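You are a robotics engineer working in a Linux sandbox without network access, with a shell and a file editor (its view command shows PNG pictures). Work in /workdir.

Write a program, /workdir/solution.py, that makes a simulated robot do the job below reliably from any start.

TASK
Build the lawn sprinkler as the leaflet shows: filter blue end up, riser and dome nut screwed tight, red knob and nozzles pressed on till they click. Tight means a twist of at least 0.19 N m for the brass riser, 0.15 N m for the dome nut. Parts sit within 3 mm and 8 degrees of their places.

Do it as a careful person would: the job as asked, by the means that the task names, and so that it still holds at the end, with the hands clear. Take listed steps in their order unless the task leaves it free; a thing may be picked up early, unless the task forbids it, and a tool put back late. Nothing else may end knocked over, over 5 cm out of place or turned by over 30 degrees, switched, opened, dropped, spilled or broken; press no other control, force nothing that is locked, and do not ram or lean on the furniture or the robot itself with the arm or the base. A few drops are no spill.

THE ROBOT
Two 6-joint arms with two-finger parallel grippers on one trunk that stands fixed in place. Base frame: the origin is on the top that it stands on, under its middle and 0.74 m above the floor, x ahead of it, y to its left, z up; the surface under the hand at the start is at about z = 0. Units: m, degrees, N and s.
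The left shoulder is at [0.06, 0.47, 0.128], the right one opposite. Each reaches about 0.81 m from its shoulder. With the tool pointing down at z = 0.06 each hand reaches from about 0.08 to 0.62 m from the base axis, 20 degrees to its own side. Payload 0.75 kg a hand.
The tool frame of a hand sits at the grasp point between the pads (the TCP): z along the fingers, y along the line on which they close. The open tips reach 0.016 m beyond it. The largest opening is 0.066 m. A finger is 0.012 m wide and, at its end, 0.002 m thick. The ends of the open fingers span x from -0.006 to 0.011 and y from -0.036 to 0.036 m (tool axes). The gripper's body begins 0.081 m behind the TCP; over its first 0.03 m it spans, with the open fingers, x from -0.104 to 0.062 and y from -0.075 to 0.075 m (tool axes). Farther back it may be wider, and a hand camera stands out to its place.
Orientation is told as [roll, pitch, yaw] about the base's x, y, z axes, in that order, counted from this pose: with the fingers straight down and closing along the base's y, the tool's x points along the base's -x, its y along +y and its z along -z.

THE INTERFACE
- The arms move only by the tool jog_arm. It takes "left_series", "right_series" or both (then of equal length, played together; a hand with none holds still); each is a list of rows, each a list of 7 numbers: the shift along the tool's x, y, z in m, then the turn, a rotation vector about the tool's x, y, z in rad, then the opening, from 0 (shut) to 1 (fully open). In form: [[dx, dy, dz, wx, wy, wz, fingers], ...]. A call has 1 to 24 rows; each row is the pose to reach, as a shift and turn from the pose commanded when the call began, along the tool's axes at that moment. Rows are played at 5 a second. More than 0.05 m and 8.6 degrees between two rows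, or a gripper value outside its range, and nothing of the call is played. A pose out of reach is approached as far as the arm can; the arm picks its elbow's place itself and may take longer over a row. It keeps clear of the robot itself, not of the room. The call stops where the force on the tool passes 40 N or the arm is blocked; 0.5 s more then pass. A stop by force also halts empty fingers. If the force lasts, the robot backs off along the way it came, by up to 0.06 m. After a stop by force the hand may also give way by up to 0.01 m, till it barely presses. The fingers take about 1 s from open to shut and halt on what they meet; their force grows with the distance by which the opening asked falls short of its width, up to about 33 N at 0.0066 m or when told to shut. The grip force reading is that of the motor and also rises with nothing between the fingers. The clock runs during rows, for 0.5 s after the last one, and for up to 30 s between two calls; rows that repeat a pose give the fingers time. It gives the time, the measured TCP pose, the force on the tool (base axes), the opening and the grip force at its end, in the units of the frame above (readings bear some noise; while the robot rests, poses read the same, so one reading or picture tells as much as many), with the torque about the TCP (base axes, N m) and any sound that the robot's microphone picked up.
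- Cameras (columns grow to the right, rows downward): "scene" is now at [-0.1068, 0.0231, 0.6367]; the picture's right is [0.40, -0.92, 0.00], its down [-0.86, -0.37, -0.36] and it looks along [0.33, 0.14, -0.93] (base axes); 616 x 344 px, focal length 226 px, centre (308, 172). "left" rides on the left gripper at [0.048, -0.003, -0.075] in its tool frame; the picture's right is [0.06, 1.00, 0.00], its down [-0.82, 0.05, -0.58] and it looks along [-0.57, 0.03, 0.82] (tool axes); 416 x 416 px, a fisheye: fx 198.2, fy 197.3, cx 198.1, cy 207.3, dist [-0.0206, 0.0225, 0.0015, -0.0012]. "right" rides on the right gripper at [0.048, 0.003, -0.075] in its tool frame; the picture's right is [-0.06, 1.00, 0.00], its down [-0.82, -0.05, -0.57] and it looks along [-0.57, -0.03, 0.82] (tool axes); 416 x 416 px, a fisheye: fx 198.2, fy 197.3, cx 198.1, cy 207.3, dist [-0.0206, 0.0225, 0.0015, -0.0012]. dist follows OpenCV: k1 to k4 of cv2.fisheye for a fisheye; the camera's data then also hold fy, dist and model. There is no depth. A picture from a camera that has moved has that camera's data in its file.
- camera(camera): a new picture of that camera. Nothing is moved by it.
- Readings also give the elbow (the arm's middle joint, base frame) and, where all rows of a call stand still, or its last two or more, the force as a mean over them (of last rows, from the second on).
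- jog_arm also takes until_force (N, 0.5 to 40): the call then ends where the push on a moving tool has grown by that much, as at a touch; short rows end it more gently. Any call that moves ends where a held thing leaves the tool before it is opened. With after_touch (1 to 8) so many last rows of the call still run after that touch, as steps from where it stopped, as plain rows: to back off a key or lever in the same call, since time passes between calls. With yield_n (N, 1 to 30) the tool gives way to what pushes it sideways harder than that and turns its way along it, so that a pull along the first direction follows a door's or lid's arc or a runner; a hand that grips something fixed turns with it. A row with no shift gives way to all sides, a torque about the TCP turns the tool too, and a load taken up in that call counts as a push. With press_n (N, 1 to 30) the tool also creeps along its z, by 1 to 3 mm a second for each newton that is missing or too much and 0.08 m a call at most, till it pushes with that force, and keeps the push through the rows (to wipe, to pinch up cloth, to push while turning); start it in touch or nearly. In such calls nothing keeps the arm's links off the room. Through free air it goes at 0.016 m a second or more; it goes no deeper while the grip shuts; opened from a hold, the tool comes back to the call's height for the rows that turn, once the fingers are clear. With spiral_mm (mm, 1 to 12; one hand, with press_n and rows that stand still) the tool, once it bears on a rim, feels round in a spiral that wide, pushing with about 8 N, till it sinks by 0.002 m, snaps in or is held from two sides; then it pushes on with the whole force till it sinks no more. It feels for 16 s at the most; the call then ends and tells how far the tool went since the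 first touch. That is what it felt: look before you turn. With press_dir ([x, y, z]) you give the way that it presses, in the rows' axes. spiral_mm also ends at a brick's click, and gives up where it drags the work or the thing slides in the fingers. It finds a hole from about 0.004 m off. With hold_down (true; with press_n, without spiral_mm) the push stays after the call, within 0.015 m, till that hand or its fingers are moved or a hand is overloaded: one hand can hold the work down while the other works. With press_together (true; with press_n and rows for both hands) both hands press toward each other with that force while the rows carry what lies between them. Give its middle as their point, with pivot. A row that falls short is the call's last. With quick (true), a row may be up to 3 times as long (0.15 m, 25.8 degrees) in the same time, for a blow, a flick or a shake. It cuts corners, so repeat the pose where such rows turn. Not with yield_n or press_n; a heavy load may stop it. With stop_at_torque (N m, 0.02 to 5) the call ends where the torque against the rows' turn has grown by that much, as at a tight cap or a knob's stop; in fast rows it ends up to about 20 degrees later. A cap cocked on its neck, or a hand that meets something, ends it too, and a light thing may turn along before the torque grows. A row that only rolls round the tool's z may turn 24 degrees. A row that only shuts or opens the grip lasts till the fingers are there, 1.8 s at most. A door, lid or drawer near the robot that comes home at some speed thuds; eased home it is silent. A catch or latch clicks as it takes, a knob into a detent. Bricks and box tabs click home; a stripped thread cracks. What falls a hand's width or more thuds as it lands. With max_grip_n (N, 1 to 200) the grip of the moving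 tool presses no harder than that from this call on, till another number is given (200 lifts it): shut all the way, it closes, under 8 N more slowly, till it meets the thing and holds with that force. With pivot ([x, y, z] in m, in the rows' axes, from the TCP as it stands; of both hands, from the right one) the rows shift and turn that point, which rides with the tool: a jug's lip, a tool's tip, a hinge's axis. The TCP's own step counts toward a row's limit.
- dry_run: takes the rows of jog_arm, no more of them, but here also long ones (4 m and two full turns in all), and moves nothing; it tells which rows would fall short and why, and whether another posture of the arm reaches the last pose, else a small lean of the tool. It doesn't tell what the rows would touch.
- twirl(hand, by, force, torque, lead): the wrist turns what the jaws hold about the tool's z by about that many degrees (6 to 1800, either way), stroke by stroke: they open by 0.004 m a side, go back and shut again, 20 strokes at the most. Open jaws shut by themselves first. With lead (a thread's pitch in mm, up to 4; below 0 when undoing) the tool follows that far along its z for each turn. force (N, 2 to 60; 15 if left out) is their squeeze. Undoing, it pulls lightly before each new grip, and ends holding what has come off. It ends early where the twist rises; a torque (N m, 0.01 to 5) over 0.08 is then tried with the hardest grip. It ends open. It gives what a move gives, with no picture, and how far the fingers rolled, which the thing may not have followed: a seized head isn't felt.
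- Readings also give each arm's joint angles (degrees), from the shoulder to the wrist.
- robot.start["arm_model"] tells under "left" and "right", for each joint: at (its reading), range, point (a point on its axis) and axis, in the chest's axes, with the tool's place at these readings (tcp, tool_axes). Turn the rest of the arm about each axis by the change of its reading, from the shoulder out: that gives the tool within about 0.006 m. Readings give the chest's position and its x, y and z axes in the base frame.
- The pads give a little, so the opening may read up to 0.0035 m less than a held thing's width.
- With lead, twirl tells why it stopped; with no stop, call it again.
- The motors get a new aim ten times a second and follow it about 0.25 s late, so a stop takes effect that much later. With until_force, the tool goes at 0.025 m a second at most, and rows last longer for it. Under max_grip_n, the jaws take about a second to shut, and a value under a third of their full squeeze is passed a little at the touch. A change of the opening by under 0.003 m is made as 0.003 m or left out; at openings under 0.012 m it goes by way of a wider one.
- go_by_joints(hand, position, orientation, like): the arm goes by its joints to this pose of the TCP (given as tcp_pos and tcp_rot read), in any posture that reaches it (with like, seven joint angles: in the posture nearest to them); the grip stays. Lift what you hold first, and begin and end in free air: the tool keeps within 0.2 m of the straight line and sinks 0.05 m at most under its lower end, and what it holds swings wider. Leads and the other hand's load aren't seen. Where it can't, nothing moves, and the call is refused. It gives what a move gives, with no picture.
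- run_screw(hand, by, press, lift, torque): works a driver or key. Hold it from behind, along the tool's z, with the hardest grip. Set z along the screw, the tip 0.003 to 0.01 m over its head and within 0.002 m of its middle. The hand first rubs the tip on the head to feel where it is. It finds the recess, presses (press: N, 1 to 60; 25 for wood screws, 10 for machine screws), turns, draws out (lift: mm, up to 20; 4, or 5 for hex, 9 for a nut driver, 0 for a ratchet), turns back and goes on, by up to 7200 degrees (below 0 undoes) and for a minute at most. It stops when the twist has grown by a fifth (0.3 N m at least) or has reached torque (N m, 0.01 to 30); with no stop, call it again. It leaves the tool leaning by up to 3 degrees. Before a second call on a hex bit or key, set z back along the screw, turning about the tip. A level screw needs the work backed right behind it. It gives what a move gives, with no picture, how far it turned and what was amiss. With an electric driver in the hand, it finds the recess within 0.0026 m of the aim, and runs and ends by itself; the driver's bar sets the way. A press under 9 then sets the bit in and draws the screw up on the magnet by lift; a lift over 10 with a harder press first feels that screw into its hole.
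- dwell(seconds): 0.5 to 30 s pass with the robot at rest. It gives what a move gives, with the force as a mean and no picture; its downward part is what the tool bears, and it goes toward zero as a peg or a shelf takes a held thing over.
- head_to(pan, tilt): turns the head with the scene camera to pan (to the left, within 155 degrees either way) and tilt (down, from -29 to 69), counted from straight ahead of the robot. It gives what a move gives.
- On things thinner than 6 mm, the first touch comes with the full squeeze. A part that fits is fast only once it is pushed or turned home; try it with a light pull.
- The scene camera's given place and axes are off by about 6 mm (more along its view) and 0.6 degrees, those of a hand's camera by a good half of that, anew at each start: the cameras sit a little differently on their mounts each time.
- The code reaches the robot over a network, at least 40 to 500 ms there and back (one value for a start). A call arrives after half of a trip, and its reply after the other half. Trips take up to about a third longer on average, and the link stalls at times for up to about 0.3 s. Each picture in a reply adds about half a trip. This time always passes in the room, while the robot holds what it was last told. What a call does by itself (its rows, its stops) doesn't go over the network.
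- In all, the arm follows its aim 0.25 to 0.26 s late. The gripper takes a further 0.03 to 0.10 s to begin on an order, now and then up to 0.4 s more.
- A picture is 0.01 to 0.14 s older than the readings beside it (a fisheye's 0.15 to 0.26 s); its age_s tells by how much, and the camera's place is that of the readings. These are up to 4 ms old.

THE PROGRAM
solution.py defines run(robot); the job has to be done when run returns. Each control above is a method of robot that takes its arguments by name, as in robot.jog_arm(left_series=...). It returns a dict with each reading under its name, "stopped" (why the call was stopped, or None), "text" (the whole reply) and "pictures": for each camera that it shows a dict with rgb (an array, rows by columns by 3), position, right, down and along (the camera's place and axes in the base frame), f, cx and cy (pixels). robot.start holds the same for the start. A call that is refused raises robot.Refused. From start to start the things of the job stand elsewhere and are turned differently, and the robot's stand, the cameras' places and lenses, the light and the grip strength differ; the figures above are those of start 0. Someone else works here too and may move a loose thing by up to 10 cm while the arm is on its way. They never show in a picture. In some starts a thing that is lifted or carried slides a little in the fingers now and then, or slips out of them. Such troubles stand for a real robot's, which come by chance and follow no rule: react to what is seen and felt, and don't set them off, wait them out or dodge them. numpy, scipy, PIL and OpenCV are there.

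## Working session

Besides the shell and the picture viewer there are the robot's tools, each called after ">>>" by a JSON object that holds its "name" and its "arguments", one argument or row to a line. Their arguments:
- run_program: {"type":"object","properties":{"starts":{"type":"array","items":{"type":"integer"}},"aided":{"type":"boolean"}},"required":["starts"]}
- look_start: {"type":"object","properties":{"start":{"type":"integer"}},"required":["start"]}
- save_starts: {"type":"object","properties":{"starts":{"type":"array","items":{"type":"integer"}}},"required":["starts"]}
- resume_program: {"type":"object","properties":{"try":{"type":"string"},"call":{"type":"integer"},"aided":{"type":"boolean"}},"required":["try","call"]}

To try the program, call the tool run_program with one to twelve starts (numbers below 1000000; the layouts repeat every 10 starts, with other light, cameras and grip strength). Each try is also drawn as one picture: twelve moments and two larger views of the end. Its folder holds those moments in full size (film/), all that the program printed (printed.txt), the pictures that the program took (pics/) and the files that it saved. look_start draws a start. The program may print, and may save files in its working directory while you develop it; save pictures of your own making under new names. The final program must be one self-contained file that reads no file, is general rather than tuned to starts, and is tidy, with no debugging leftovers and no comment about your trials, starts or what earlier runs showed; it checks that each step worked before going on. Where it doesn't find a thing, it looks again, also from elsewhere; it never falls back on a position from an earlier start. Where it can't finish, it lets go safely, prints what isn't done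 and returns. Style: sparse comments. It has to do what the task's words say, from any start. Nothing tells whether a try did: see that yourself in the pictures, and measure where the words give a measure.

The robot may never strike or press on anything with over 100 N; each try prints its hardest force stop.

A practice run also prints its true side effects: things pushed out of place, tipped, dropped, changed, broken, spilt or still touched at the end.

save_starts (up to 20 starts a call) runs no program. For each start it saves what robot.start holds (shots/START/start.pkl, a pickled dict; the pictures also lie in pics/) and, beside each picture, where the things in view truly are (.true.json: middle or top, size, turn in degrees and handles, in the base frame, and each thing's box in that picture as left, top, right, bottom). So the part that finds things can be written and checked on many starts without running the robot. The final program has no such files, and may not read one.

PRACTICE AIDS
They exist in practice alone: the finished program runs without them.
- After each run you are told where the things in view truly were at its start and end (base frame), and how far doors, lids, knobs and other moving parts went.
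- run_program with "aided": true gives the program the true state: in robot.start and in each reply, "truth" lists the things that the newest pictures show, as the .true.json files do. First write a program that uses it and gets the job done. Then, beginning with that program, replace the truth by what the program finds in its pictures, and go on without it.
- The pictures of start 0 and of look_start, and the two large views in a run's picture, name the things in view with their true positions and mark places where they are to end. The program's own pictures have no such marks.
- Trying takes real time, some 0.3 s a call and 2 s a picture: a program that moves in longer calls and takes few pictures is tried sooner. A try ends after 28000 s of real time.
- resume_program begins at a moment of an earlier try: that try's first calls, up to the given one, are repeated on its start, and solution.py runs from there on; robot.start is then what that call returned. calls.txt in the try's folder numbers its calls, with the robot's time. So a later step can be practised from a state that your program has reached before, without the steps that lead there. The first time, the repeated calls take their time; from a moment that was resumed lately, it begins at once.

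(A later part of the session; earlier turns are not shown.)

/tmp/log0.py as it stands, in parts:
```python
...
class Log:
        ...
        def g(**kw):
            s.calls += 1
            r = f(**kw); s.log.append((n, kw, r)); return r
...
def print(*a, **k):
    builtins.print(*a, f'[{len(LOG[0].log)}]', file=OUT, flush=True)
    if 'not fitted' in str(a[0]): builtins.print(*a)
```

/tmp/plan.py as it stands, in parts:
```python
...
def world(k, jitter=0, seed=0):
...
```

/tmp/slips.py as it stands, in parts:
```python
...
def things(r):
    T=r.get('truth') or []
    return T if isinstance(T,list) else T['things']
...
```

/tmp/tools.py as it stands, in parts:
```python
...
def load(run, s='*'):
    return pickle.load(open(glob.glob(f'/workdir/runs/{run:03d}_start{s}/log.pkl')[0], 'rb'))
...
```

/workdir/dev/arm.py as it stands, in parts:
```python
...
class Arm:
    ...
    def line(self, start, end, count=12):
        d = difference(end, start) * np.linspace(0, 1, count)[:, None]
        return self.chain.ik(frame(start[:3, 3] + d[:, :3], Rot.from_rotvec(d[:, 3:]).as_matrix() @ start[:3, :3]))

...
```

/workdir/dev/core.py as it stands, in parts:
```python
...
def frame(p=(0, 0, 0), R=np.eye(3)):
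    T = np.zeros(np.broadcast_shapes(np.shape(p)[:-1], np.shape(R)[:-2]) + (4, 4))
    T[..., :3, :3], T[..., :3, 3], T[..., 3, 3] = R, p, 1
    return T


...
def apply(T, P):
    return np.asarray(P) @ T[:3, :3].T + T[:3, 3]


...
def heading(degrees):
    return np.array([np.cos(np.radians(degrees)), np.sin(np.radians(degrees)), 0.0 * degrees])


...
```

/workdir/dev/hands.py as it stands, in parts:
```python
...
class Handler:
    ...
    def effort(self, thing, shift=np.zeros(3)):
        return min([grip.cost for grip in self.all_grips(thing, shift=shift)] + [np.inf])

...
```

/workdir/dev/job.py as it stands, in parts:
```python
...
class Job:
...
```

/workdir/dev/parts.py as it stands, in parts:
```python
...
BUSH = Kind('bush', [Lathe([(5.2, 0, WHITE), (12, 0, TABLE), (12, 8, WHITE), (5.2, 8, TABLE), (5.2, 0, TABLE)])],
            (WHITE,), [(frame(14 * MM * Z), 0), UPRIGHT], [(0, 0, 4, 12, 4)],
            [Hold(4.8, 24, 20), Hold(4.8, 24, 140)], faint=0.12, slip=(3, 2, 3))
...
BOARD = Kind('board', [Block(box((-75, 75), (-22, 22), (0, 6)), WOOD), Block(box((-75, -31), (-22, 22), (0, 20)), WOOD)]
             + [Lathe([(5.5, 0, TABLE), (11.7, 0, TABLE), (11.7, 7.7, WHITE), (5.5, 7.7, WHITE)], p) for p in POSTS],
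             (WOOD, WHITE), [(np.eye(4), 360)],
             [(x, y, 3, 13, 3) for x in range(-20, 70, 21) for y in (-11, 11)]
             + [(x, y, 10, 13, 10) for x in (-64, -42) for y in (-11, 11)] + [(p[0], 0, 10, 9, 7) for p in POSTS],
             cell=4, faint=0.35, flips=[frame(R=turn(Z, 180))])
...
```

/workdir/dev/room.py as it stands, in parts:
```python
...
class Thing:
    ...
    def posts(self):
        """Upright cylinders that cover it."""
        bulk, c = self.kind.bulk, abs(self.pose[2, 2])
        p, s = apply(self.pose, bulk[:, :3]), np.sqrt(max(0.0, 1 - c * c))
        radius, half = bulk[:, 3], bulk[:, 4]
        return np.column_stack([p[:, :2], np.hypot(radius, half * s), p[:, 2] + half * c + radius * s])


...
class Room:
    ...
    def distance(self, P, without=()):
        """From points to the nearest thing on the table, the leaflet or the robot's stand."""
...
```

>>> {"name": "run_program", "arguments": {
  "starts": [66,76],
  "aided": true
}}

```text
start 66: the program ran to its end; ended at 2091 s after 1136 calls; force stops 0; side effects: none; picture: runs/046_start66/film.png
truly, at the start (base frame, m): sprinkler foot middle [0.191, 0.141, 0.023], turned -138.0 degrees; water filter middle [0.287, 0.236, 0.018], turned 124.0 degrees; nylon bush middle [0.398, 0.469, 0.018], turned -112.0 degrees; nylon bush middle [0.38, 0.423, 0.018], turned -112.0 degrees; sprinkler rotor middle [0.028, -0.174, 0.016], turned 146.0 degrees; brass riser middle [0.141, 0.334, 0.013], turned -4.0 degrees; spray nozzle middle [0.037, 0.165, 0.008], turned -126.0 degrees; spray nozzle middle [-0.019, 0.211, 0.008], turned 99.0 degrees; spray nozzle middle [0.093, -0.022, 0.008], turned -139.0 degrees; dome nut middle [0.191, 0.42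, 0.012], turned -55.0 degrees; flow knob middle [0.442, 0.353, 0.008], turned 166.0 degrees; parts board middle [0.379, 0.421, 0.01], turned -112.0 degrees; leaflet middle [0.525, 0.07, 0.133], turned -151.0 degrees
truly, at the end (base frame, m): sprinkler foot middle [0.192, 0.142, 0.023], turned -137.0 degrees; sprinkler rotor middle [0.191, 0.153, 0.118], turned 99.0 degrees; brass riser middle [0.207, 0.156, 0.091], turned -119.0 degrees; spray nozzle middle [0.232, 0.219, 0.137], turned 13.0 degrees; spray nozzle middle [0.251, 0.103, 0.137], turned -83.0 degrees; spray nozzle middle [0.141, 0.145, 0.137], turned 25.0 degrees; dome nut middle [0.207, 0.156, 0.151], turned -32.0 degrees; flow knob middle [0.162, 0.114, 0.044], turned -153.0 degrees

start 76: the program ran to its end; ended at 1183 s after 628 calls; force stops 0; side effects: none; picture: runs/046_start76/film.png
truly, at the start (base frame, m): sprinkler foot middle [0.191, 0.141, 0.023], turned -138.0 degrees; water filter middle [0.287, 0.236, 0.018], turned 124.0 degrees; nylon bush middle [0.398, 0.469, 0.018], turned -112.0 degrees; nylon bush middle [0.38, 0.423, 0.018], turned -112.0 degrees; sprinkler rotor middle [0.028, -0.174, 0.016], turned 146.0 degrees; brass riser middle [0.141, 0.334, 0.013], turned -4.0 degrees; spray nozzle middle [0.037, 0.165, 0.008], turned -126.0 degrees; spray nozzle middle [-0.019, 0.211, 0.008], turned 99.0 degrees; spray nozzle middle [0.093, -0.022, 0.008], turned -139.0 degrees; dome nut middle [0.191, 0.42, 0.012], turned -55.0 degrees; flow knob middle [0.442, 0.353, 0.008], turned 166.0 degrees; parts board middle [0.379, 0.421, 0.01], turned -112.0 degrees; leaflet middle [0.525, 0.07, 0.133], turned -151.0 degrees
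truly, at the end (base frame, m): sprinkler foot middle [0.191, 0.142, 0.023], turned -137.0 degrees; nylon bush middle [0.207, 0.157, 0.098], turned -61.0 degrees; nylon bush middle [0.38, 0.423, 0.018], turned -111.0 degrees; sprinkler rotor middle [-0.055, -0.18, 0.016], turned 146.0 degrees; brass riser middle [0.206, 0.156, 0.091], turned -179.0 degrees; spray nozzle middle [0.305, 0.31, 0.008], turned 91.0 degrees; spray nozzle middle [0.342, 0.239, 0.008], turned 0.0 degrees; spray nozzle middle [0.093, -0.022, 0.008], turned -139.0 degrees; dome nut middle [0.191, 0.42, 0.012], turned -55.0 degrees; flow knob middle [0.161, 0.114, 0.044], turned 163.0 degrees
not fitted: rotor, bush, dome nut, nozzle, nozzle, nozzle
```

```bash
cd /workdir/dev; for s in 66 76; do grep -v '^\(r \|[0-9-]\)' /workdir/runs/046_start$s/debug.txt | sed 's/; r [0-9]* [-0-9.]*//g; s/; -\?[0-9.]*,-\?[0-9.]*//g' | head -24 | cut -c1-330; echo; done
```

```text
left [ 0.01  0.52 -0.01 -3.   -1.73  1.3 ] [216.28 159.34] -137.0; right [ 0.   -0.22 -0.29  0.79 -0.62  5.32] [209.28 156.47] -138.3; take nozzle l 55 3.2; set [30. 31.] ; take nozzle l 1 4.6; set [35. 23.] ; take red knob l -10 1.3; gate [ 0.1 -0.2]; left [-0.1 -0.8  0.5]; 9 36.7 0; 13 36.3 0; 17 35.4 1; (161, 113, 44, -153, 0
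take filter l -5 0.4; gate [0.  0.5]; left [ 0.1 -0.7 26. ]; felt [0.6 0.6 1.5]; (206, 155, 40, 104, 0) (191, 141, 23, -138, 0); rise -1.0 0.93; the filter is in place [500]
take riser l 70 2.7; set [ 6. 22.] ; take riser l -45 2.2; set [24. 31.] up; take riser l 0 0.4; gate [-0.3  0. ]; left [ 0.5 -0.2  6. ]; -24:0.33; -26:0.36; 149:0.56; (207, 155, 91, -120, 0) (191, 141, 23, -138, 0); rise -0.4 0.64; the riser is in place [756]
take bush l -10 0.6; gate [ 0.2 -0.1]; left [ 0.1 -0.5  0.3]; (207, 155, 98, -60, 0) (191, 141, 23, -138, 0); rise 0.7 0.47; the bush is in place [880]
take rotor r -35 1.9; set [21. -4.] up; take rotor l -10 1.1; gate [0.2 0.3]; left [ 0.7 -0.4  0.2]; (189, 153, 118, 97, 0) (191, 141, 23, -138, 0); rise -0.8 0.85; the rotor is in place [1041]
take bush l -10 0.6; gate [-0.4  0.5]; left [-0.2 -0.6  0.7]; (207, 155, 98, -60, 0) (206, 155, 134, -98, 0) (191, 141, 23, -138, 0); rise -0.0 0.72; the bush is in place [1162]
take dome nut l -17 1.4; set [38. 31.] up; take dome nut l 0 0.7; gate [-0.2  0.3]; left [ 0.3 -0.4  7.5]; felt [ 0.  -0.5  6.7]; 15:0.27; 14:0.28; 13:0.32; 128:0.23; 127:0.08; 125:0.13; 123:0.19; 122:0.20; 120:0.21; 120:0.24; 119:0.32; (207, 156, 151, -32, 0) (192, 142, 23, -137, 0); rise -0.3 0.87; the dome nut is in place [14
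spin [9 8 8 7 7 7 3 8 9 9 9 9]; take nozzle l -45 2.3; set [35. 24.] up; take nozzle l -5 0.6; the nozzle is not where it was [1487]
spin [9 8 8 7 7 7 3 8 9 9 9 9]; take nozzle l -45 2.4; set [35. 24.] up; take nozzle l -5 0.6; gate [-0.2  0.1]; left [ 0.2 -0.4  3.5]; 9 125.2 0; 13 124.1 0; 17 119.8 1; (248, 102, 137, -84, 1) (192, 142, 23, -137, 0); the nozzle is in place [1647]
spin [10 10  9  9  8  7  3  7  7  8  8  9]; take nozzle l 55 1.4; set [35. 24.] up; take nozzle l -5 0.6; gate [-0.5 -0.1]; left [ 1.3 -1.1  3. ]; 9 127.1 0; 13 126.0 0; 17 124.1 0; 21 120.3 1; (226, 221, 137, 17, 4) (254, 107, 137, -78, 0) (192, 142, 23, -137, 0); the nozzle is in place [1780]
spin [9 8 8 8 9 9 4 8 8 8 8 8]; take nozzle l -45 2.9; set [28. 28.] up; take nozzle l -17 0.8; gate [ 0.  -0.1]; left [-0.  -2.3  3. ]; 9 127.5 0; 13 127.2 0; 17 125.1 0; 21 121.0 1; (232, 219, 137, 13, 3) (251, 103, 137, -83, 0) (141, 145, 137, 25, 3) (192, 142, 23, -137, 0); the nozzle is in place [1919]
the sprinkler is built [1922]

left [ 0.01  0.48  0.   -3.04 -1.71  1.45] [216.29 159.43] -136.9; right [ 0.   -0.09 -0.34  0.82 -0.55  5.15] [208.92 156.01] -138.2; take nozzle l 55 3.2; set [30. 31.] ; take nozzle l 1 4.6; set [35. 23.] ; take red knob l -17 1.3; gate [ 0.1 -0.4]; left [-0.3 -0.3  0.8]; 9 36.8 0; 13 36.3 0; 17 36.2 0; 21 35.5 1; (161, 113, 
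take filter l -5 0.4; gate [-0.1 -0.3]; left [0.1 0.3 0.2]; (207, 156, 40, 111, 0) (191, 141, 23, -138, 0); rise -1.5 0.91; the filter is in place [575]
take riser l 70 2.7; the left arm was held up: stopped in row 8 (left hand): the held thing left the tool; the commanded pose is now the measured one [595]
take riser l 55 1.4; set [38. 28.] up; take riser l 0 0.4; gate [-0.4  0.1]; left [-0.2 -1.1 11.6]; felt [ 1.  -0.2  5.1]; -84:0.31; -86:0.39; 149:0.58; (206, 156, 91, -179, 0) (191, 142, 23, -137, 0); rise -0.2 0.73; the riser is in place [812]
take bush l -10 0.6; gate [-0.1  0.4]; left [-0.5 -0.1  0.3]; (207, 157, 98, -61, 0) (191, 142, 23, -137, 0); rise 0.6 0.6; the bush is in place [933]
no grip on the rotor was found [934]
no grip on the rotor was found [956]
no grip on the rotor was found [979]
no grip on the rotor was found [1004]
no grip on the rotor was found [1027]
no grip on the rotor was found [1052]
no grip on the rotor was found [1075]
no grip on the rotor was found [1098]
the rotor could not be fitted [1098]
not fitted: rotor, bush, dome nut, nozzle, nozzle, nozzle [1100]
```

```bash
cd /workdir/dev; export PYTHONPATH=$PYTHONPATH:.; python3 - <<'E'
from tools import *
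L = load(46, 76)
m = L[0][2]['arm_model']
for j in m['right']['joints'] if 'joints' in m['right'] else m['right']: print(j)
E
grep -n -i "waist\|guard\|77" notes*.py | head; ls /workdir; ls /workdir/runs | head -20
```

```text
at
range
point
axis
slides
tcp
tool_axes
dev
pics
runs
shots
solution.py
start0
003_start16
004_start16
005_start16
007_start17
008_start17
009_start16
010_start16
011_start10
012_start10
013_start10
014_start10
014_start16
015_start10
015_start16
016_start10
016_start14
016_start17
017_start10
017_start11
017_start13
```

View /workdir/runs/046_start76/film.png

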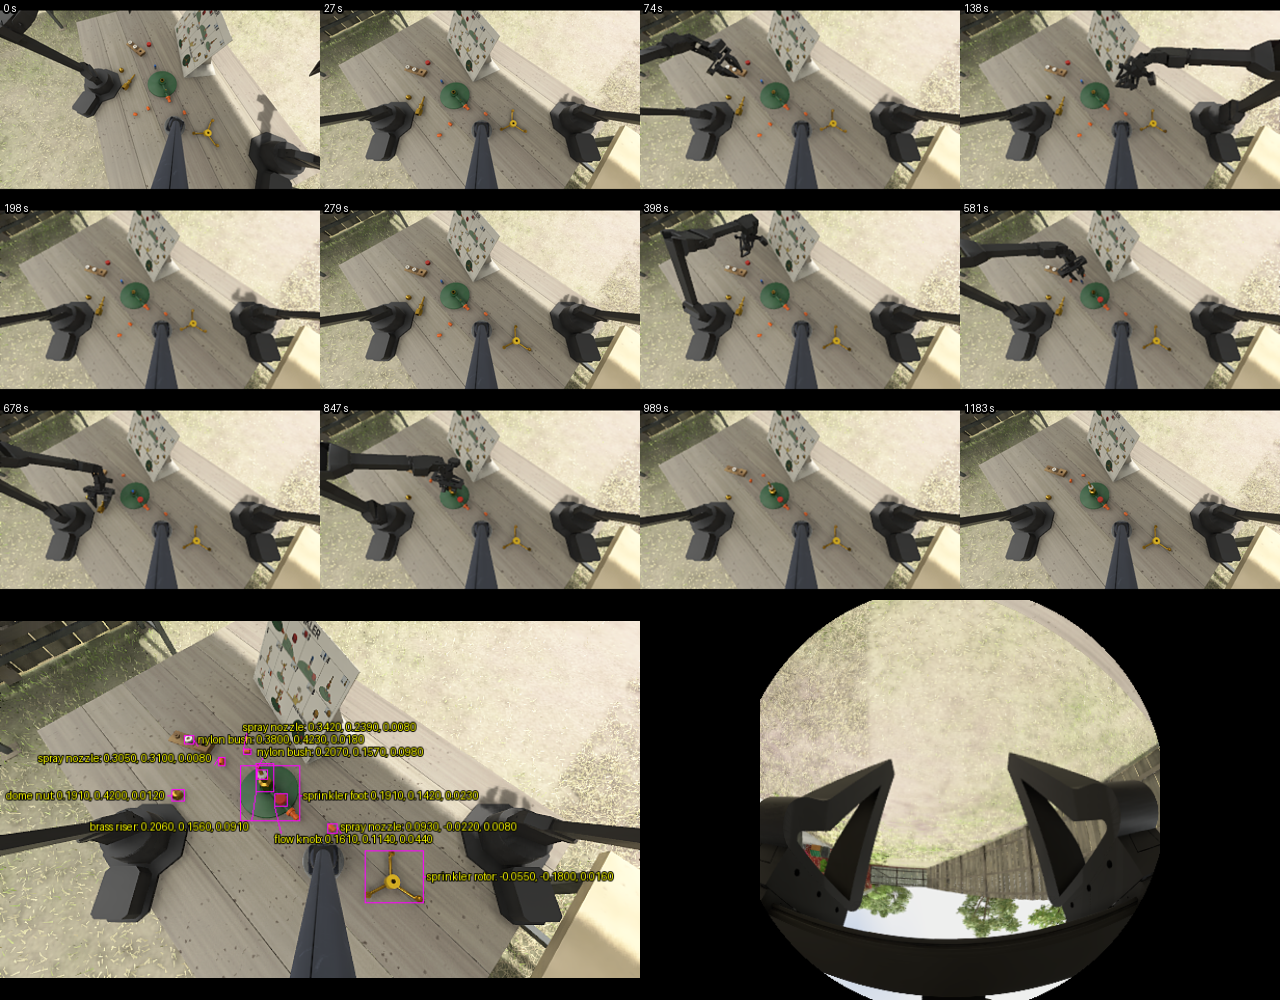

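```bash
cd /workdir/dev; export PYTHONPATH=$PYTHONPATH:.; python3 - <<'E'
from tools import *
L = load(46, 76)
m = L[0][2]['arm_model']
for k, v in m['right'].items(): print(k, v)
print(L[0][2]['text'][:1500])
E
grep -l -i "itself" /workdir/runs/0[01]*/printed.txt /workdir/runs/0[01]*/debug.txt 2>/dev/null | head; cat scout.py
```

```text
at [0.09, -3.69, 0.0, 99.33, -0.07, 85.53, -0.31]
range [[-175.0, 175.0], [-104.0, 70.0], [0.0, 0.0], [2.0, 178.0], [-175.0, 175.0], [-105.0, 126.0], [-175.0, 175.0]]
point [[0.06, -0.47, -0.048], [0.06, -0.47, 0.0], [0.06, -0.47, 0.0], [0.1001, -0.4699, 0.3032], [0.2991, -0.4696, 0.2836], [0.3987, -0.4695, 0.2738], [0.3965, -0.4696, 0.1691]]
axis [[0.0, 0.0, 1.0], [-0.0015, 1.0, 0.0], [0.0, 0.0, 0.0], [-0.0015, 1.0, 0.0], [0.9952, 0.0015, -0.0982], [-0.0016, 1.0, -0.0012], [-0.0204, -0.0012, -0.9998]]
slides [False, False, False, False, False, False, False]
tcp [0.3947, -0.4697, 0.0741]
tool_axes [[-0.9998, -0.0062, 0.0196], [-0.0062, 1.0, -0.0011], [-0.0196, -0.0012, -0.9998]]
time_s: 0.0
left_tcp_pos: [0.2775, 0.3556, 0.3405]
left_tcp_rot: [0.5, 0.9, 0.1]
left_wrist_force: [-0.6, -0.5, 0.5]
left_moment: [0.04, -0.01, 0.0]
left_finger_gap: 0.0661
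left_grasp_force: 0.0
left_joint angles: [27.8, -17.0, 0.0, 85.9, -0.1, 112.1, 27.8]
left_elbow: [0.0331, 0.484, 0.432]
right_tcp_pos: [0.3948, -0.4697, 0.2021]
right_tcp_rot: [-0.1, 1.1, 0.4]
right_wrist_force: [0.5, -0.1, -0.1]
right_moment: [0.0, 0.02, 0.06]
right_finger_gap: 0.0661
right_grasp_force: 0.0
right_joint angles: [0.1, -3.7, 0.0, 99.3, -0.1, 85.5, -0.3]
right_elbow: [0.0999, -0.47, 0.4312]
chest position: [-0.0, 0.0, 0.128]
chest axes: [[1.0, 0.0, 0.0], [0.0, 1.0, 0.0], [0.0, 0.0, 1.0]]
head pan, tilt: [23.5, 68.8]


# ---------------------------------------------------------------- knowing where things are

TABLE_MIDDLE = np.array([0.25, 0, 0])


class Scout:
    def __init__(self, link, room):
        self.link, self.room, self.leaflet_score = link, room, 0.25

    def panorama(self, pans=(80, -80, 0)):
        views = []
        for pan in pans:
            self.link.call('head_to', pan=pan, tilt=66)
            views.append(self.link.picture('scene'))
        return views

    def overview(self, arm):
        """Pictures of the table from high up."""
        views = []
        for waist, wrist, roll in ((-20, 95, 0), (25, 80, 0), (70, 80, 0), (70, 100, 100)):
            self.room.go(arm, np.array([waist, -5, 75, 0, wrist, roll], float))
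            views.append(arm.look())
        return views

    def peer(self, point, before=None, steepness=0.85):
        """A close, slanting picture of a point, from another side than the picture `before`."""
        for lean, far in ((0.7, 0.21), (1.2, 0.33)):
            for arm in sorted(self.room.arms, key=lambda a: np.linalg.norm(a.chain.shoulder - point)):
                self.room.hand_over(arm)
                Q = self.room.viewpoints(arm, point, (0.17, far), lean, 0.07)
                if len(Q):
                    eyes = (arm.chain.fk(Q) @ arm.mount)[:, :3, 3]
                    sight, slant = point + np.linspace(0.3, 1, 8)[:, None, None] * (eyes - point), unit(eyes - point)
                    merit = (20 * np.minimum(self.room.distance(sight).min(0), 0.02)
                             - 2 * np.abs(slant[:, 2] - steepness) - np.abs(Q - arm.q).max(1) / 600)
                    if before:
                        merit += np.minimum(np.linalg.norm(slant - unit(before.pose[:3, 3] - point), axis=1), 0.7)
                    arm.opening = 0.0 if arm.load else 1.0
                    self.room.go(arm, Q[merit.argmax()])
                    return arm.look()
        raise Trouble('no view of the place')

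    def singling_out(self, things, view):
        """The picture with the other things marked: they may hide these or look like them."""
        view = copy(view)
        view.free, view.clutter = view.free.copy(), list(view.clutter)
        for other in self.room.things:
            if other not in things:
                view.clutter.append((other.kind.solids, inv(view.pose) @ other.pose))
                if other.kind is FOOT or other.kind.colours[0] == things[0].kind.colours[0]:
                    view.hide(other.kind.solids, other.pose, GREEN if things[0].handled else None)
        return view

    def spot(self, thing, views, centre, radius):
        """The thing as close pictures show it near a point, or None."""
        views, best, chosen = [self.singling_out([thing], view) for view in views], 0, None
        ground = self.room.ground if thing.handled else None
        for kind in thing.kind.proper.guises if thing.handled else [thing.kind]:
            guesses = scan(views, kind, centre, radius, count=2, ground=ground)[:4]
            guesses += [(score, pose @ flip) for score, pose in guesses for flip in kind.flips]
            if kind is FOOT:
                guesses += [(score, frame(pose[:3, 3], thing.pose[:3, :3])) for score, pose in guesses]
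            for score, pose in guesses:
                under, slope = apply(pose, kind.middle) * [1, 1, 0], self.room.slope(thing, pose)
                if ground:
                    pose = frame(under + ground(under) * Z, slope) @ shifted(pose, -under)
                found = fit(views, kind.solids, pose, (5, 5, 0.5, 0.01, 0.01, 15), slope, kind.middle)
                self.link.robot.note(tag='spot', kind=kind.name, score=score, quality=found.quality, count=found.count, pose=found.pose)
                merit = score * found.quality ** 2
                if score > kind.faint and found.quality > 0.5 and found.count > 12 and merit > best:
                    best, chosen = merit, Thing(kind, found.pose)
        return chosen

    def refresh(self, thing, view):
        """Measures a thing that should be where it was. Tells whether it is."""
        kind, view = thing.kind, self.singling_out([thing], view)
        for reaches in ((4, 3, 2, 2), (12, 8, 5, 3, 2, 2)):
            found = fit([view], kind.solids, thing.pose, (6, 6, 0.5, 0.01, 0.01, 12),
                        self.room.slope(thing, thing.pose), kind.middle, reaches)
            shown = showing(view, kind.solids, found.pose, kind.colours[0])
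            self.link.robot.note(tag='refresh', kind=kind.name, shown=shown, quality=found.quality, count=found.count, pose=found.pose, was=thing.pose)
            if found.quality > 0.7 - 0.025 * len(reaches) and shown > 0.35:
                self.room.move(thing, found.pose)
                return True
        return False

    def leads(self, thing, views):
        views = [self.singling_out([thing], view) for view in views]
        found = [f for view in views for f in scan([view], thing.kind, TABLE_MIDDLE, 0.68, self.reachable)]
        return [apply(pose, thing.kind.middle) for _, pose in sorted(found, key=lambda f: -f[0])]

    def reachable(self, points):
        reach = np.min([np.linalg.norm((points - arm.chain.shoulder)[:, :2], axis=1) for arm in self.room.arms], 0)
        return (reach > 0.11) & (reach < 0.74) & (points[:, 0] > -0.2)

    def search(self, thing, leads, tries):
        """Looks closely at one lead after another."""
        seen = []
        for point in leads:
            if len(seen) < tries and all(np.linalg.norm(point - p) > 0.06 for p in seen):
                seen.append(point)
                with suppress(Trouble):
                    view = self.peer(point)
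                    found = self.spot(thing, [view], point, 0.04) or self.spot(thing, [view], point, 0.14)
                    found = found and self.spot(thing, [view, self.peer(found.middle, view)], found.middle, 0.04)
                    if found:
                        thing.kind = found.kind
                        self.room.move(thing, found.pose)
                        return True
        return False

    def locate(self, thing):
        """Finds a thing: where it was last, then wherever wider pictures suggest, then all over the table."""
        if thing.base:
            self.search(thing.base, [thing.base.middle], 1)
        near = None if thing.pose is None else thing.middle * [1, 1, 0] + 0.012 * Z
        if near is not None and self.search(thing, [near], 1):
            return
        for arm in self.room.arms:
            self.room.park(arm)
        views = self.panorama()
        if self.search(thing, self.leads(thing, views), 3):
            return
        for arm in self.room.arms:
            views = self.overview(arm)
            self.room.park(arm)
            if self.search(thing, self.leads(thing, views), 3):
                return
        grid = np.array([(x, y, 0.01) for x in np.arange(0, 0.7, 0.16) for y in np.arange(-0.48, 0.5, 0.16)])
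        grid, near = grid[self.reachable(grid)], TABLE_MIDDLE if near is None else near
        if not self.search(thing, sorted(grid, key=lambda p: np.linalg.norm(p - near)), 30):
            raise Trouble(f'the {thing.kind.name} was not found')

    def note_leaflet(self, views, foot):
        for view in views:
            view = copy(view)
            view.free = view.free.copy()
            view.hide(FOOT.solids, foot.pose)
            score, pose = find_leaflet(view)
            if score > self.leaflet_score:
                self.leaflet_score, self.room.leaflet = score, pose

    def survey(self):
        """Finds the foot and the leaflet, calibrates both arms and finds all the parts."""
        room = self.room
        for arm in room.arms:
            arm.sync()
        views = [self.link.picture('scene')] + self.panorama((60, -60))
        foot = Thing(FOOT, self.rough_foot(views))
        room.things = [foot]
        self.note_leaflet(views, foot)
        for arm in room.arms:
            room.go(arm, np.array([arm.q[0], -10, 68, 0, 105, arm.q[5]]))
            room.park(arm)
        views = self.panorama()
        foot.pose = self.rough_foot(views)
        self.note_leaflet(views, foot)
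        feet = []
        for arm in room.arms:
            self.note_leaflet(self.overview(arm), foot)
            room.park(arm)
        for arm in room.arms:
            gauge = Gauge(arm, foot)
            feet.append(gauge.run(room))
            debug(arm.hand, gauge.x[:6], foot.pose[:2, 3] / MM, round(bearing(foot.pose[:3, 0]), 1))
            room.park(arm)
        foot.pose = reconcile(room.arms, feet)
        self.leaflet_score = min(self.leaflet_score, 0.3)
        for arm in room.arms:
            views += self.overview(arm)
            room.park(arm)
        self.note_leaflet(views[-8:], foot)
        for kind in (ROTOR, RISER, KNOB, NUT, NOZZLE, NOZZLE, NOZZLE, FILTER, BOARD):
            thing = Thing(kind, None)
            if not self.search(thing, self.leads(thing, views), 4):
                self.locate(thing)
            room.things.append(thing)
        room.things += [Thing(BUSH, thing.pose @ frame(post * MM), thing) for post in POSTS]

    def rough_foot(self, views):
        found = [f for view in views for f in scan([view], FOOT, TABLE_MIDDLE, 0.5, count=2)]
        if not found:
            raise Trouble('the foot was not found')
        return max(found, key=lambda f: f[0])[1]
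```

```bash
cd /workdir/dev; grep -l dry_run *.py; for f in $(grep -l dry_run e*.py); do echo "== $f"; cat $f | cut -c1-220; done | head -90; grep -rh -i "itself\|its own" /workdir/runs/*/printed.txt /workdir/runs/*/debug.txt 2>/dev/null | cut -c1-250 | sort | uniq -c | sort -rn | head
```

```text
e3.py
e6.py
e7.py
== e3.py
def run(robot):
    robot = Log(robot)
    try: body(robot)
    finally: robot.save()
def body(robot):
    L = Arm(robot, 'left')
    R = rpy2R([0, 0, -60])
    p0 = np.array([0.191, 0.141, 0.09])
    def show(tag):
        p, Rr = pose(L.r, 'left')
        robot.note(p=L.p.copy(), R=L.R.copy())
        print(tag, 'cmd', ((L.p - p0) * 1000).round(1), 'read', ((p - p0) * 1000).round(1), 'rot', np.degrees(Rot.from_matrix(Rr @ L.R.T).as_rotvec()).round(1), L.r['left_joint angles'], L.r['left_wrist_force'], L.r['tim
    L.go(p0, R); show('arrive')
    L.r = robot.dwell(seconds=2); show('dwell')
    L.r = robot.dwell(seconds=5); show('dwell')
    for ax in np.eye(3):
        for d in [1, 2, 3, 4, 6, 8, 10, 9, 8, 7, 6, 4, 2, 0, -2, 0]:
            L.go(p0 + ax * d / 1000, R); show('step')
        L.r = robot.dwell(seconds=2); show('dwell')
    print(robot.dry_run(left_series=[[0.3, 0, 0, 0, 0, 0, 1], [0.0, 0.5, 0, 0, 0, 0, 1]])['text'])
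    for az in [-150, -60, 30]:
        for pitch in [0, -25, 25]:
            R = rpy2R([0, pitch, az])
            L.go(np.array([0.207, 0.155, 0.09]), R); show('view')
            robot.dwell(seconds=0.5)
            robot.camera(camera='left')
== e6.py
import re
def body(robot):
    R = A0(robot, 'right', np.zeros(6)); L = A0(robot, 'left', np.zeros(6))
    L.gbj(np.array([-10, -30, 100, 0, 90, 0.])); R.gbj(np.array([20, -10, 90, 0, 90, 0.]))
    T0 = R.ch.fk(R.qc)
    out = []
    rng = np.random.default_rng(0)
    def probe(Ta, Tb, tag, g=1):
        rows = []
        qa = R.ch.ik(Ta)
        if qa is None or R.ch.ik(Tb) is None or np.any(qa < LIMITS[:, 0]) or np.any(qa > LIMITS[:, 1]): return
        for T in [R.ch.fk(R.qc + (qa - R.qc) * t) for t in (0.33, 0.66, 1)] + [Tb]:
            D = inv(T0) @ T
            rows.append([*map(float, D[:3, 3]), *map(float, rotvec(D[:3, :3])), g])
        r = robot._r.dry_run(right_series=rows)
        out.append((tag, Ta, Tb, r['text']))
    for i in range(330):
        phi = rng.uniform(-120, 45); z = rng.choice([0.02, 0.02, 0.1, 0.2, 0.35]); Rr = grip_axes(rng.uniform(-180, 180), rng.choice([0, 0, 20, 45, -30]))
        probe(frame(0.27 * heading(phi) + z * Z, Rr), frame(z * Z - 0.02 * heading(phi), Rr), 'mast')
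    for i in range(110):
        phi = rng.uniform(0, 100); z = rng.choice([0.02, 0.02, 0.1]); Rr = grip_axes(rng.uniform(-180, 180), rng.choice([0, 0, -20, 30, -30]))
        s = np.array([0.06, -0.47, z])
        probe(frame(s + 0.33 * heading(phi), Rr), frame(s + 0.05 * heading(phi), Rr), 'self')
    pickle.dump(out, open('dry.pkl', 'wb'))
    # stiffness
    R.grip(0)
    for p, az, pitch in (((0.4, -0.2), 40, 0), ((0.5, -0.28), 30, 0), ((0.3, -0.28), 40, 0), ((0.5, -0.28), 30, 40)):
        R.to(frame([*p, 0.08], grip_axes(az, pitch)))
        R.to(frame([*p, 0.04], grip_axes(az, pitch)))
        Tc = R.ch.fk(R.qc)
        for k in range(24):
            d = Tc[:3, :3].T @ (-Z * 0.003)
            r = robot.jog_arm(right_series=[[*map(float, d), 0, 0, 0, 0]] * 2)
            Tc = shifted(Tc, -Z * 0.003)
            robot.note(tag='press', qc=R.ch.ik(Tc), p=p)
            if r['stopped'] or np.linalg.norm(r['right_wrist_force']) > 33: break
        print(p, k, r['stopped'], r['right_wrist_force'], r['right_tcp_pos'], Tc[:3, 3])
        robot.jog_arm(right_series=[[*map(float, Tc[:3, :3].T @ (Z * 0.02 * (i + 1))), 0, 0, 0, 0] for i in range(4)])
== e7.py
def body(robot):
    A = {h: A0(robot, h, np.zeros(6)) for h in CH}
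    for a in A.values(): a.gbj(np.array([0, -30, 100, 0, 90, 0.]))
    for h, a in A.items():
        T0 = a.ch.fk(a.qc)
        for q23 in ((-30, 100, 90), (-60, 120, 60), (0, 110, 70), (-10, 60, 90), (-20, 140, 60), (20, 80, 80), (-80, 140, 90)):
            for sgn in (1, -1):
                Q = [[0, q23[0], q23[1], 0, q23[2], 0]] + [[sgn * k, q23[0], q23[1], 0, q23[2], 0] for k in (20, 40, 60, 70, 74, 76, 78, 80, 84, 88, 92, 96, 100, 110, 120, 140)]
                rows = [[*map(float, D[:3, 3]), *map(float, rotvec(D[:3, :3])), 1] for D in [inv(T0) @ a.ch.fk(np.array(q, float)) for q in Q]]
                print(h, q23, sgn, robot.dry_run(**{h + '_series': rows})['text'][20:200])
    a = A['right']
    for q1 in (76, 80, 90, 100):
        try:
            a.gbj(np.array([q1, -30, 120, 0, 90, 0.])); print(q1, a.r['right_joint angles'])
        except robot.Refused as e: print(q1, e)
```

```bash
cd /workdir; ls -d runs/* | head -12; for f in $(grep -l "^right (-30" runs/*/printed.txt); do echo $f; cut -c1-260 $f | sed -n '15,34p'; done
```

```text
runs/003_start16
runs/004_start16
runs/005_start16
runs/007_start17
runs/008_start17
runs/009_start16
runs/010_start16
runs/011_start10
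runs/012_start10
runs/013_start10
runs/014_start10
runs/014_start16
runs/010_start16/printed.txt
right (-30, 100, 90) 1 l short: row 8, 9, 10, 11, 12, 13, 14, 15, 16, 17 (row 8: the arm would meet the robot's body; short by 0.006 m and 1.0 degrees; no clear posture reaches the last pose from here)
right (-30, 100, 90) -1 l short: row 5, 6, 7, 8, 9, 10, 11, 12, 13, 14, 15, 16, 17 (row 5: the arm would meet the robot's body; short by 0.02 m and 4.0 degrees; no clear posture reaches the last pose from
right (-60, 120, 60) 1 l short: row 6, 7, 8, 9, 10, 11, 12, 13, 14, 15, 16, 17 (row 6: the arm would meet the robot's body; short by 0.004 m and 1.0 degrees; no clear posture reaches the last pose from h
right (-60, 120, 60) -1 l short: row 5, 6, 7, 8, 9, 10, 11, 12, 13, 14, 15, 16, 17 (row 5: the arm would meet the robot's body; short by 0.019 m and 5.0 degrees; no clear posture reaches the last pose fro
right (0, 110, 70) 1 l short: row 8, 9, 10, 11, 12, 13, 14, 15, 16, 17 (row 8: the arm would meet the robot's body; short by 0.008 m and 1.0 degrees; no clear posture reaches the last pose from here)
right (0, 110, 70) -1 l short: row 5, 6, 7, 8, 9, 10, 11, 12, 13, 14, 15, 16, 17 (row 5: the arm would meet the robot's body; short by 0.028 m and 5.0 degrees; no clear posture reaches the last pose fro
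right (-10, 60, 90) 1 l short: row 8, 9, 10, 11, 12, 13, 14, 15, 16, 17 (row 8: the arm would meet the robot's body; short by 0.01 m and 2.0 degrees; no clear posture reaches the last pose from here; it
right (-10, 60, 90) -1 l short: row 5, 6, 7, 8, 9, 10, 11, 12, 13, 14, 15, 16, 17 (row 5: the arm would meet the robot's body; short by 0.028 m and 4.0 degrees; no clear posture reaches the last pose fro
right (-20, 140, 60) 1 l short: row 8, 9, 10, 11, 12, 13, 14, 15, 16, 17 (row 8: the arm would meet the robot's body; short by 0.005 m and 1.0 degrees; no clear posture reaches the last pose from here)
right (-20, 140, 60) -1 l short: row 5, 6, 7, 8, 9, 10, 11, 12, 13, 14, 15, 16, 17 (row 5: the arm would meet the robot's body; short by 0.02 m and 5.0 degrees; no clear posture reaches the last pose from
right (20, 80, 80) 1 l short: row 8, 9, 10, 11, 12, 13, 14, 15, 16, 17 (row 8: the arm would meet the robot's body; short by 0.011 m and 1.0 degrees; no clear posture reaches the last pose from here)
right (20, 80, 80) -1 l short: row 5, 6, 7, 8, 9, 10, 11, 12, 13, 14, 15, 16, 17 (row 5: the arm would meet the robot's body; short by 0.035 m and 5.0 degrees; no clear posture reaches the last pose fro
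right (-80, 140, 90) 1 l short: row 9, 10, 11, 12, 13, 14, 15, 16, 17 (row 9: the arm would meet the robot's body; short by 0.003 m and 3.0 degrees; no clear posture reaches the last pose from here; it d
right (-80, 140, 90) -1 l short: row 5, 6, 7, 8, 9, 10, 11, 12, 13, 14, 15, 16, 17 (row 5: the arm would meet the robot's body; short by 0.005 m and 4.0 degrees; no clear posture reaches the last pose fro
76 [75.6, -29.5, 0.0, 120.2, 0.0, 90.0, -0.2]
80 it found no way there; nothing moved
90 it found no way there; nothing moved
100 it found no way there; nothing moved
```

```bash
cd /workdir/dev; cat mc2.py; echo; cat plan.py | head -40; python3 -c "
import pickle; d = pickle.load(open('layouts.pkl','rb')); print(type(d), list(d)[:12] if isinstance(d, dict) else len(d))"; cat sum.sh; ls /workdir/runs | awk -F_start '{print $1}' | uniq -c | tail -12
```

```text
from plan import *
import collections
rng = np.random.default_rng(1); tot = collections.Counter()
for k in range(10):
    link, room = world(k); H = Job(link, room, None).hands; rotor = next(t for t in room.things if t.kind is ROTOR)
    for thing in room.things[1:]:
        if thing.kind in (BUSH, BOARD): continue
        home = thing.pose
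        for n in range(9):
            m = apply(home, thing.kind.middle) * [1, 1, 0]
            thing.pose = frame(m + rng.uniform(0.04, 0.1) * heading(rng.uniform(0, 360)), turn(Z, rng.uniform(-20, 20))) @ frame(-m) @ home
            if k == 8 and thing.kind is KNOB and n == 0: thing.pose = frame([-0.061, -0.277, 0])
            P = thing.posts()
            if (room.distance(np.column_stack([P[:, :2], 0 * P[:, 0]]), [thing]) - P[:, 2]).min() < 0.01: continue
            tag = 'ok'
            if H.effort(thing) == np.inf:
                tag = 'none'
                if thing is not rotor:
                    if list(H.rakings(thing, rotor)): tag = 'rake'
                    else:
                        keep = rotor.pose
                        for p in ((0.33, -0.36), (0.42, 0.33), (0.36, -0.02)):
                            rotor.pose = frame([*p, 0])
                            if list(H.rakings(thing, rotor)): tag = 'handover'; break
                        rotor.pose = keep
                print(k, thing.kind.name, thing.middle[:2].round(2), tag, end='; ')
            tot[tag] += 1
        thing.pose = home
print(tot)

from tools import *
import sys, time
LAY = pickle.load(open('layouts.pkl', 'rb'))
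LEAF = {0: (-0.17, -0.07, 4), 7: (-0.16, -0.07, 4), 8: (-0.24, -0.09, 10)}
def world(k, jitter=0, seed=0):
    rng = np.random.default_rng(seed); link = FakeLink([(0, 0, {})]); arms = []
    class A(Arm):
        q = None; gap = JAW
        def __init__(s, hand):
            s.hand, s.chain, s.stated, s.link, s.load, s.opening = hand, CH[hand], CH[hand], link, None, 1.0
            s.q = np.array([-25, -25, 75, 0, 100, 0.]); s.mount = frame([0.048, 0, -0.075], np.array([[0, 1, 0], [-0.82, 0, -0.57], [-0.57, 0, 0.82]]).T)
        def follow(s, path, pace=0): s.q = path[-1]
    room = Room([A('left'), A('right')]); T = []
    for t in LAY[k]:
        c, yaw, n = np.array(t['centre']), t['yaw'], t['name']; c0 = c * [1, 1, 0] + np.r_[rng.normal(size=2) * jitter, 0] * ('b' not in n.split()[-1][:1])
        if 'foot' in n: T.insert(0, Thing(FOOT, frame(c * [1, 1, 0] - 0.021 * heading(yaw), turn(Z, yaw))))
        elif 'leaflet' in n: room.leaflet = frame(c * [1, 1, 0], turn(Z, yaw - 90))
        elif 'riser' in n: T.append(Thing(RISER, frame(c0, turn(Z, yaw + 180)) @ lying(12.9, 56.5, 6)))
        elif 'nozzle' in n: T.append(Thing(NOZZLE, frame(c0, turn(Z, yaw + 180)) @ lying(8, 10.5)))
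        elif 'filter' in n: T.append(Thing(FILTER, frame(c0, turn(Z, yaw + 180)) @ (lying(6.4, 18) if t['tilt'] else np.eye(4))))
        elif 'bush' in n: T.append(Thing(BUSH, frame(c0 + 0.014 * Z)))
        else: T.append(Thing({'knob': KNOB, 'rotor': ROTOR, 'nut': NUT, 'board': BOARD}[n.split()[-1]], frame(c0, turn(Z, yaw + 180))))
    if k in LEAF: room.leaflet = place_of(LEAF[k])
    room.things = T
    return link, room
def simulate(k, jitter=0, seed=0):
    link, room = world(k, jitter, seed); job = Job(link, room, None); H = job.hands; out = []; t0 = time.time()
    def go(arm, T):
        try: room.hand_over(arm); room.go(arm, arm.chain.ik(T))
        except Trouble: out.append('NOWAY'); arm.q = arm.chain.ik(T)
    p = job.better_place()
    if p is not None: out.append(f'drag{((p - job.foot.pose[:3, 3])[:2] * 100).round()}'); job.foot.pose = frame(p, job.foot.pose[:3, :3])
    for thing in [t for t in room.things if t.kind in (NUT, NOZZLE)]:
        with room.as_if_built(): ok = H.all_grips(thing)
        if ok: continue
        try: g = H.easiest(thing)
        except Trouble: out.append(f'NOEARLY{(thing.middle[:2] * 100).round(1)}'); continue
        a = g.arm; T = thing.pose @ g.hold.tool(g.pitch, g.azimuth); a.gap = g.hold.width + SPARE; a.opening = 0
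        go(a, T @ BACK); a.load, a.held, a.grasp, a.q = thing, g, inv(T) @ thing.pose, a.chain.ik(shifted(T, LIFT)); a.__class__.pose = property(lambda s: s.chain.fk(s.q))
        def put(arm, pose, axes):
<class 'dict'> [0, 1, 2, 3, 4, 5, 6, 7, 8, 9]
#!/bin/bash
# usage: sum.sh run -> troubles and key numbers for each start
for d in /workdir/runs/$(printf %03d $1)_start*; do s=${d##*start}; echo "== $s: $(./dbg.sh $1 $s 5000 | grep -v 'is in place' | grep -oE '(the|no) [a-zA-Z_ :,()0-9-]+ ?\[[0-9]+\]$' | cut -c1-110 | tr '\n' ';' | cut -c1-${2:-900})"; done
      1 035
      1 036
      1 037
      6 038
      1 039
      1 040
      6 041
      8 042
     12 043
      7 044
      7 045
      2 046
```

```bash
cd /workdir/dev; export PYTHONPATH=$PYTHONPATH:.; cat > mc3.py <<'E'
from plan import *
import collections
rng = np.random.default_rng(2); tot = collections.Counter(); bad = []
for k in range(10):
    link, room = world(k); H = Job(link, room, None).hands; line = []
    for thing in room.things[1:]:
        if thing.kind in (BUSH, BOARD): continue
        home = thing.pose; c = collections.Counter()
        for n in range(24):
            m = apply(home, thing.kind.middle) * [1, 1, 0]
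            thing.pose = frame(m + rng.uniform(0.03, 0.1) * heading(rng.uniform(0, 360))) @ frame(-m) @ home
            P = thing.posts()
            if (room.distance(np.column_stack([P[:, :2], 0 * P[:, 0]]), [thing]) - P[:, 2]).min() < 0.01: continue
            H.doubt = 0; tag = 'ok'
            if H.effort(thing) == np.inf:
                H.doubt = 0.01; tag = 'marg' if H.effort(thing) < np.inf else 'none'
                bad.append((k, room.things.index(thing), thing.pose, tag))
            c[tag] += 1; tot[thing.kind.name, tag] += 1
        thing.pose = home
        if c['ok'] < sum(c.values()): line.append(f"{thing.kind.name}{(home[:2,3]*100).round().astype(int)} {dict(c)}")
    print(k, '; '.join(line), flush=True)
print(sorted(tot.items())); pickle.dump(bad, open('/tmp/bad.pkl', 'wb'))
E
time python3 mc3.py
```

```text
0 
1 riser[55 -2] {'ok': 12, 'none': 2}; nozzle[59 22] {'marg': 1, 'ok': 20, 'none': 1}
2 filter[ 68 -21] {'none': 10, 'ok': 7}
3 nozzle[ 8 23] {'ok': 19, 'marg': 1}
4 nozzle[65 29] {'ok': 21, 'none': 1}; nozzle[67 22] {'ok': 18, 'none': 3}
5 nozzle[11 35] {'none': 3, 'ok': 8}; dome nut[ 60 -14] {'none': 8, 'ok': 12}
6 rotor[  3 -17] {'ok': 14, 'none': 1}; nozzle[ 3 16] {'ok': 11, 'none': 7, 'marg': 1}; nozzle[-2 22] {'none': 15, 'ok': 7}; nozzle[ 9 -3] {'marg': 1, 'ok': 12}
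7 riser[ 9 -4] {'none': 4, 'ok': 13}; nozzle[13  8] {'ok': 19, 'marg': 1}
8 filter[  4 -14] {'ok': 13, 'none': 2}; rotor[ 1 27] {'none': 3, 'ok': 6}; nozzle[ 5 12] {'ok': 19, 'marg': 2}; red knob[ -1 -30] {'none': 4, 'ok': 10, 'marg': 1}
9 nozzle[60 21] {'ok': 22, 'none': 2}; nozzle[67  8] {'ok': 7, 'none': 17}
[(('dome nut', 'none'), 8), (('dome nut', 'ok'), 173), (('filter', 'none'), 12), (('filter', 'ok'), 164), (('nozzle', 'marg'), 7), (('nozzle', 'none'), 49), (('nozzle', 'ok'), 507), (('red knob', 'marg'), 1), (('red knob', 'none'), 4), (('red knob', 'ok'), 173), (('riser', 'none'), 6), (('riser', 'ok'), 141), (('rotor', 'none'), 4), (('rotor', 'ok'), 187)]
real	0m55.159s
user	0m52.133s
sys	0m2.966s
```

```bash
cd /workdir/dev; export PYTHONPATH=$PYTHONPATH:.; cat > moved2.py <<'E'
from tools import *
import sys
NAMES = {'foot': 'foot', 'filter': 'filter', 'rotor': 'rotor', 'riser': 'riser', 'nozzle': 'nozzle', 'nut': 'nut', 'knob': 'knob', 'board': 'board'}
for d in sorted(glob.glob('/workdir/runs/04[2-6]_start*')):
    try: L = pickle.load(open(d + '/log.pkl', 'rb'))
    except Exception: continue
    known = {}; out = []; t = 0; grasps = []; marks = {}; trouble = []
    for j, (n, kw, r) in enumerate(L):
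        if n == 'note':
            if kw.get('tag') == 'pregrasp': grasps.append((t, kw['kind'].split()[-1]))
            if kw.get('tag') == 'state': marks[kw['name']] = int(t)
            continue
        t = r.get('time_s', t) if isinstance(r, dict) else t
        T = r.get('truth') if n in ('camera', 'start') else None
        for th in [] if not T else T if isinstance(T, list) else T['things']:
            c, name = np.array(th['centre']), th['name'].split()[-1]
            if name not in NAMES or c[2] > 0.026: continue
            K = known.setdefault(name, [])
            near = [k for k in K if np.linalg.norm(k[0][:2] - c[:2]) < 0.012]
            if near: near[0][1] = t; continue
            if len(K) >= (3 if name == 'nozzle' else 1) and not any(g[1] == name and g[0] > t - 130 for g in grasps):
                old = min(K, key=lambda k: np.linalg.norm(k[0] - c))
                out.append(f"{name} {int(old[1])}..{int(t)} {np.linalg.norm(old[0] - c) * 100:.0f}cm")
            K.append([c, t])
    print(d[-11:], marks.get('surveyed'), marks.get('step4'), out)
E
python3 moved2.py
```

```text
042_start25 352 1050 ['nut 1136..1149 8cm']
042_start31 363 982 []
042_start32 332 936 []
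042_start33 408 1197 ['nut 1522..1536 8cm']
042_start34 405 1026 ['rotor 233..236 5cm']
042_start37 362 1242 []
042_start39 366 1109 []
042_start46 337 1037 ['rotor 888..899 6cm']
043_start40 400 1009 []
043_start41 344 919 []
043_start42 339 1093 []
043_start43 1237 1995 []
043_start45 308 925 []
043_start47 582 1195 ['foot 94..100 10cm']
043_start48 336 1024 []
043_start49 361 1197 []
043_start50 354 882 []
043_start53 349 1083 []
043_start56 330 955 []
044_start57 332 914 ['knob 332..339 5cm']
044_start58 353 1658 []
044_start59 409 1267 ['foot 87..95 7cm']
044_start60 333 887 ['nozzle 1217..1226 7cm']
044_start61 370 1202 ['knob 277..281 5cm']
044_start62 348 987 ['nut 1105..1117 5cm']
044_start64 421 1154 []
045_start59 384 1276 []
045_start65 369 1072 []
045_start66 381 1413 []
045_start67 362 976 []
045_start68 399 1242 []
045_start69 375 1183 ['nozzle 807..829 10cm']
045_start70 394 1050 ['nozzle 1491..1504 7cm']
046_start66 382 1155 []
046_start76 401 None ['rotor 229..240 7cm']
```

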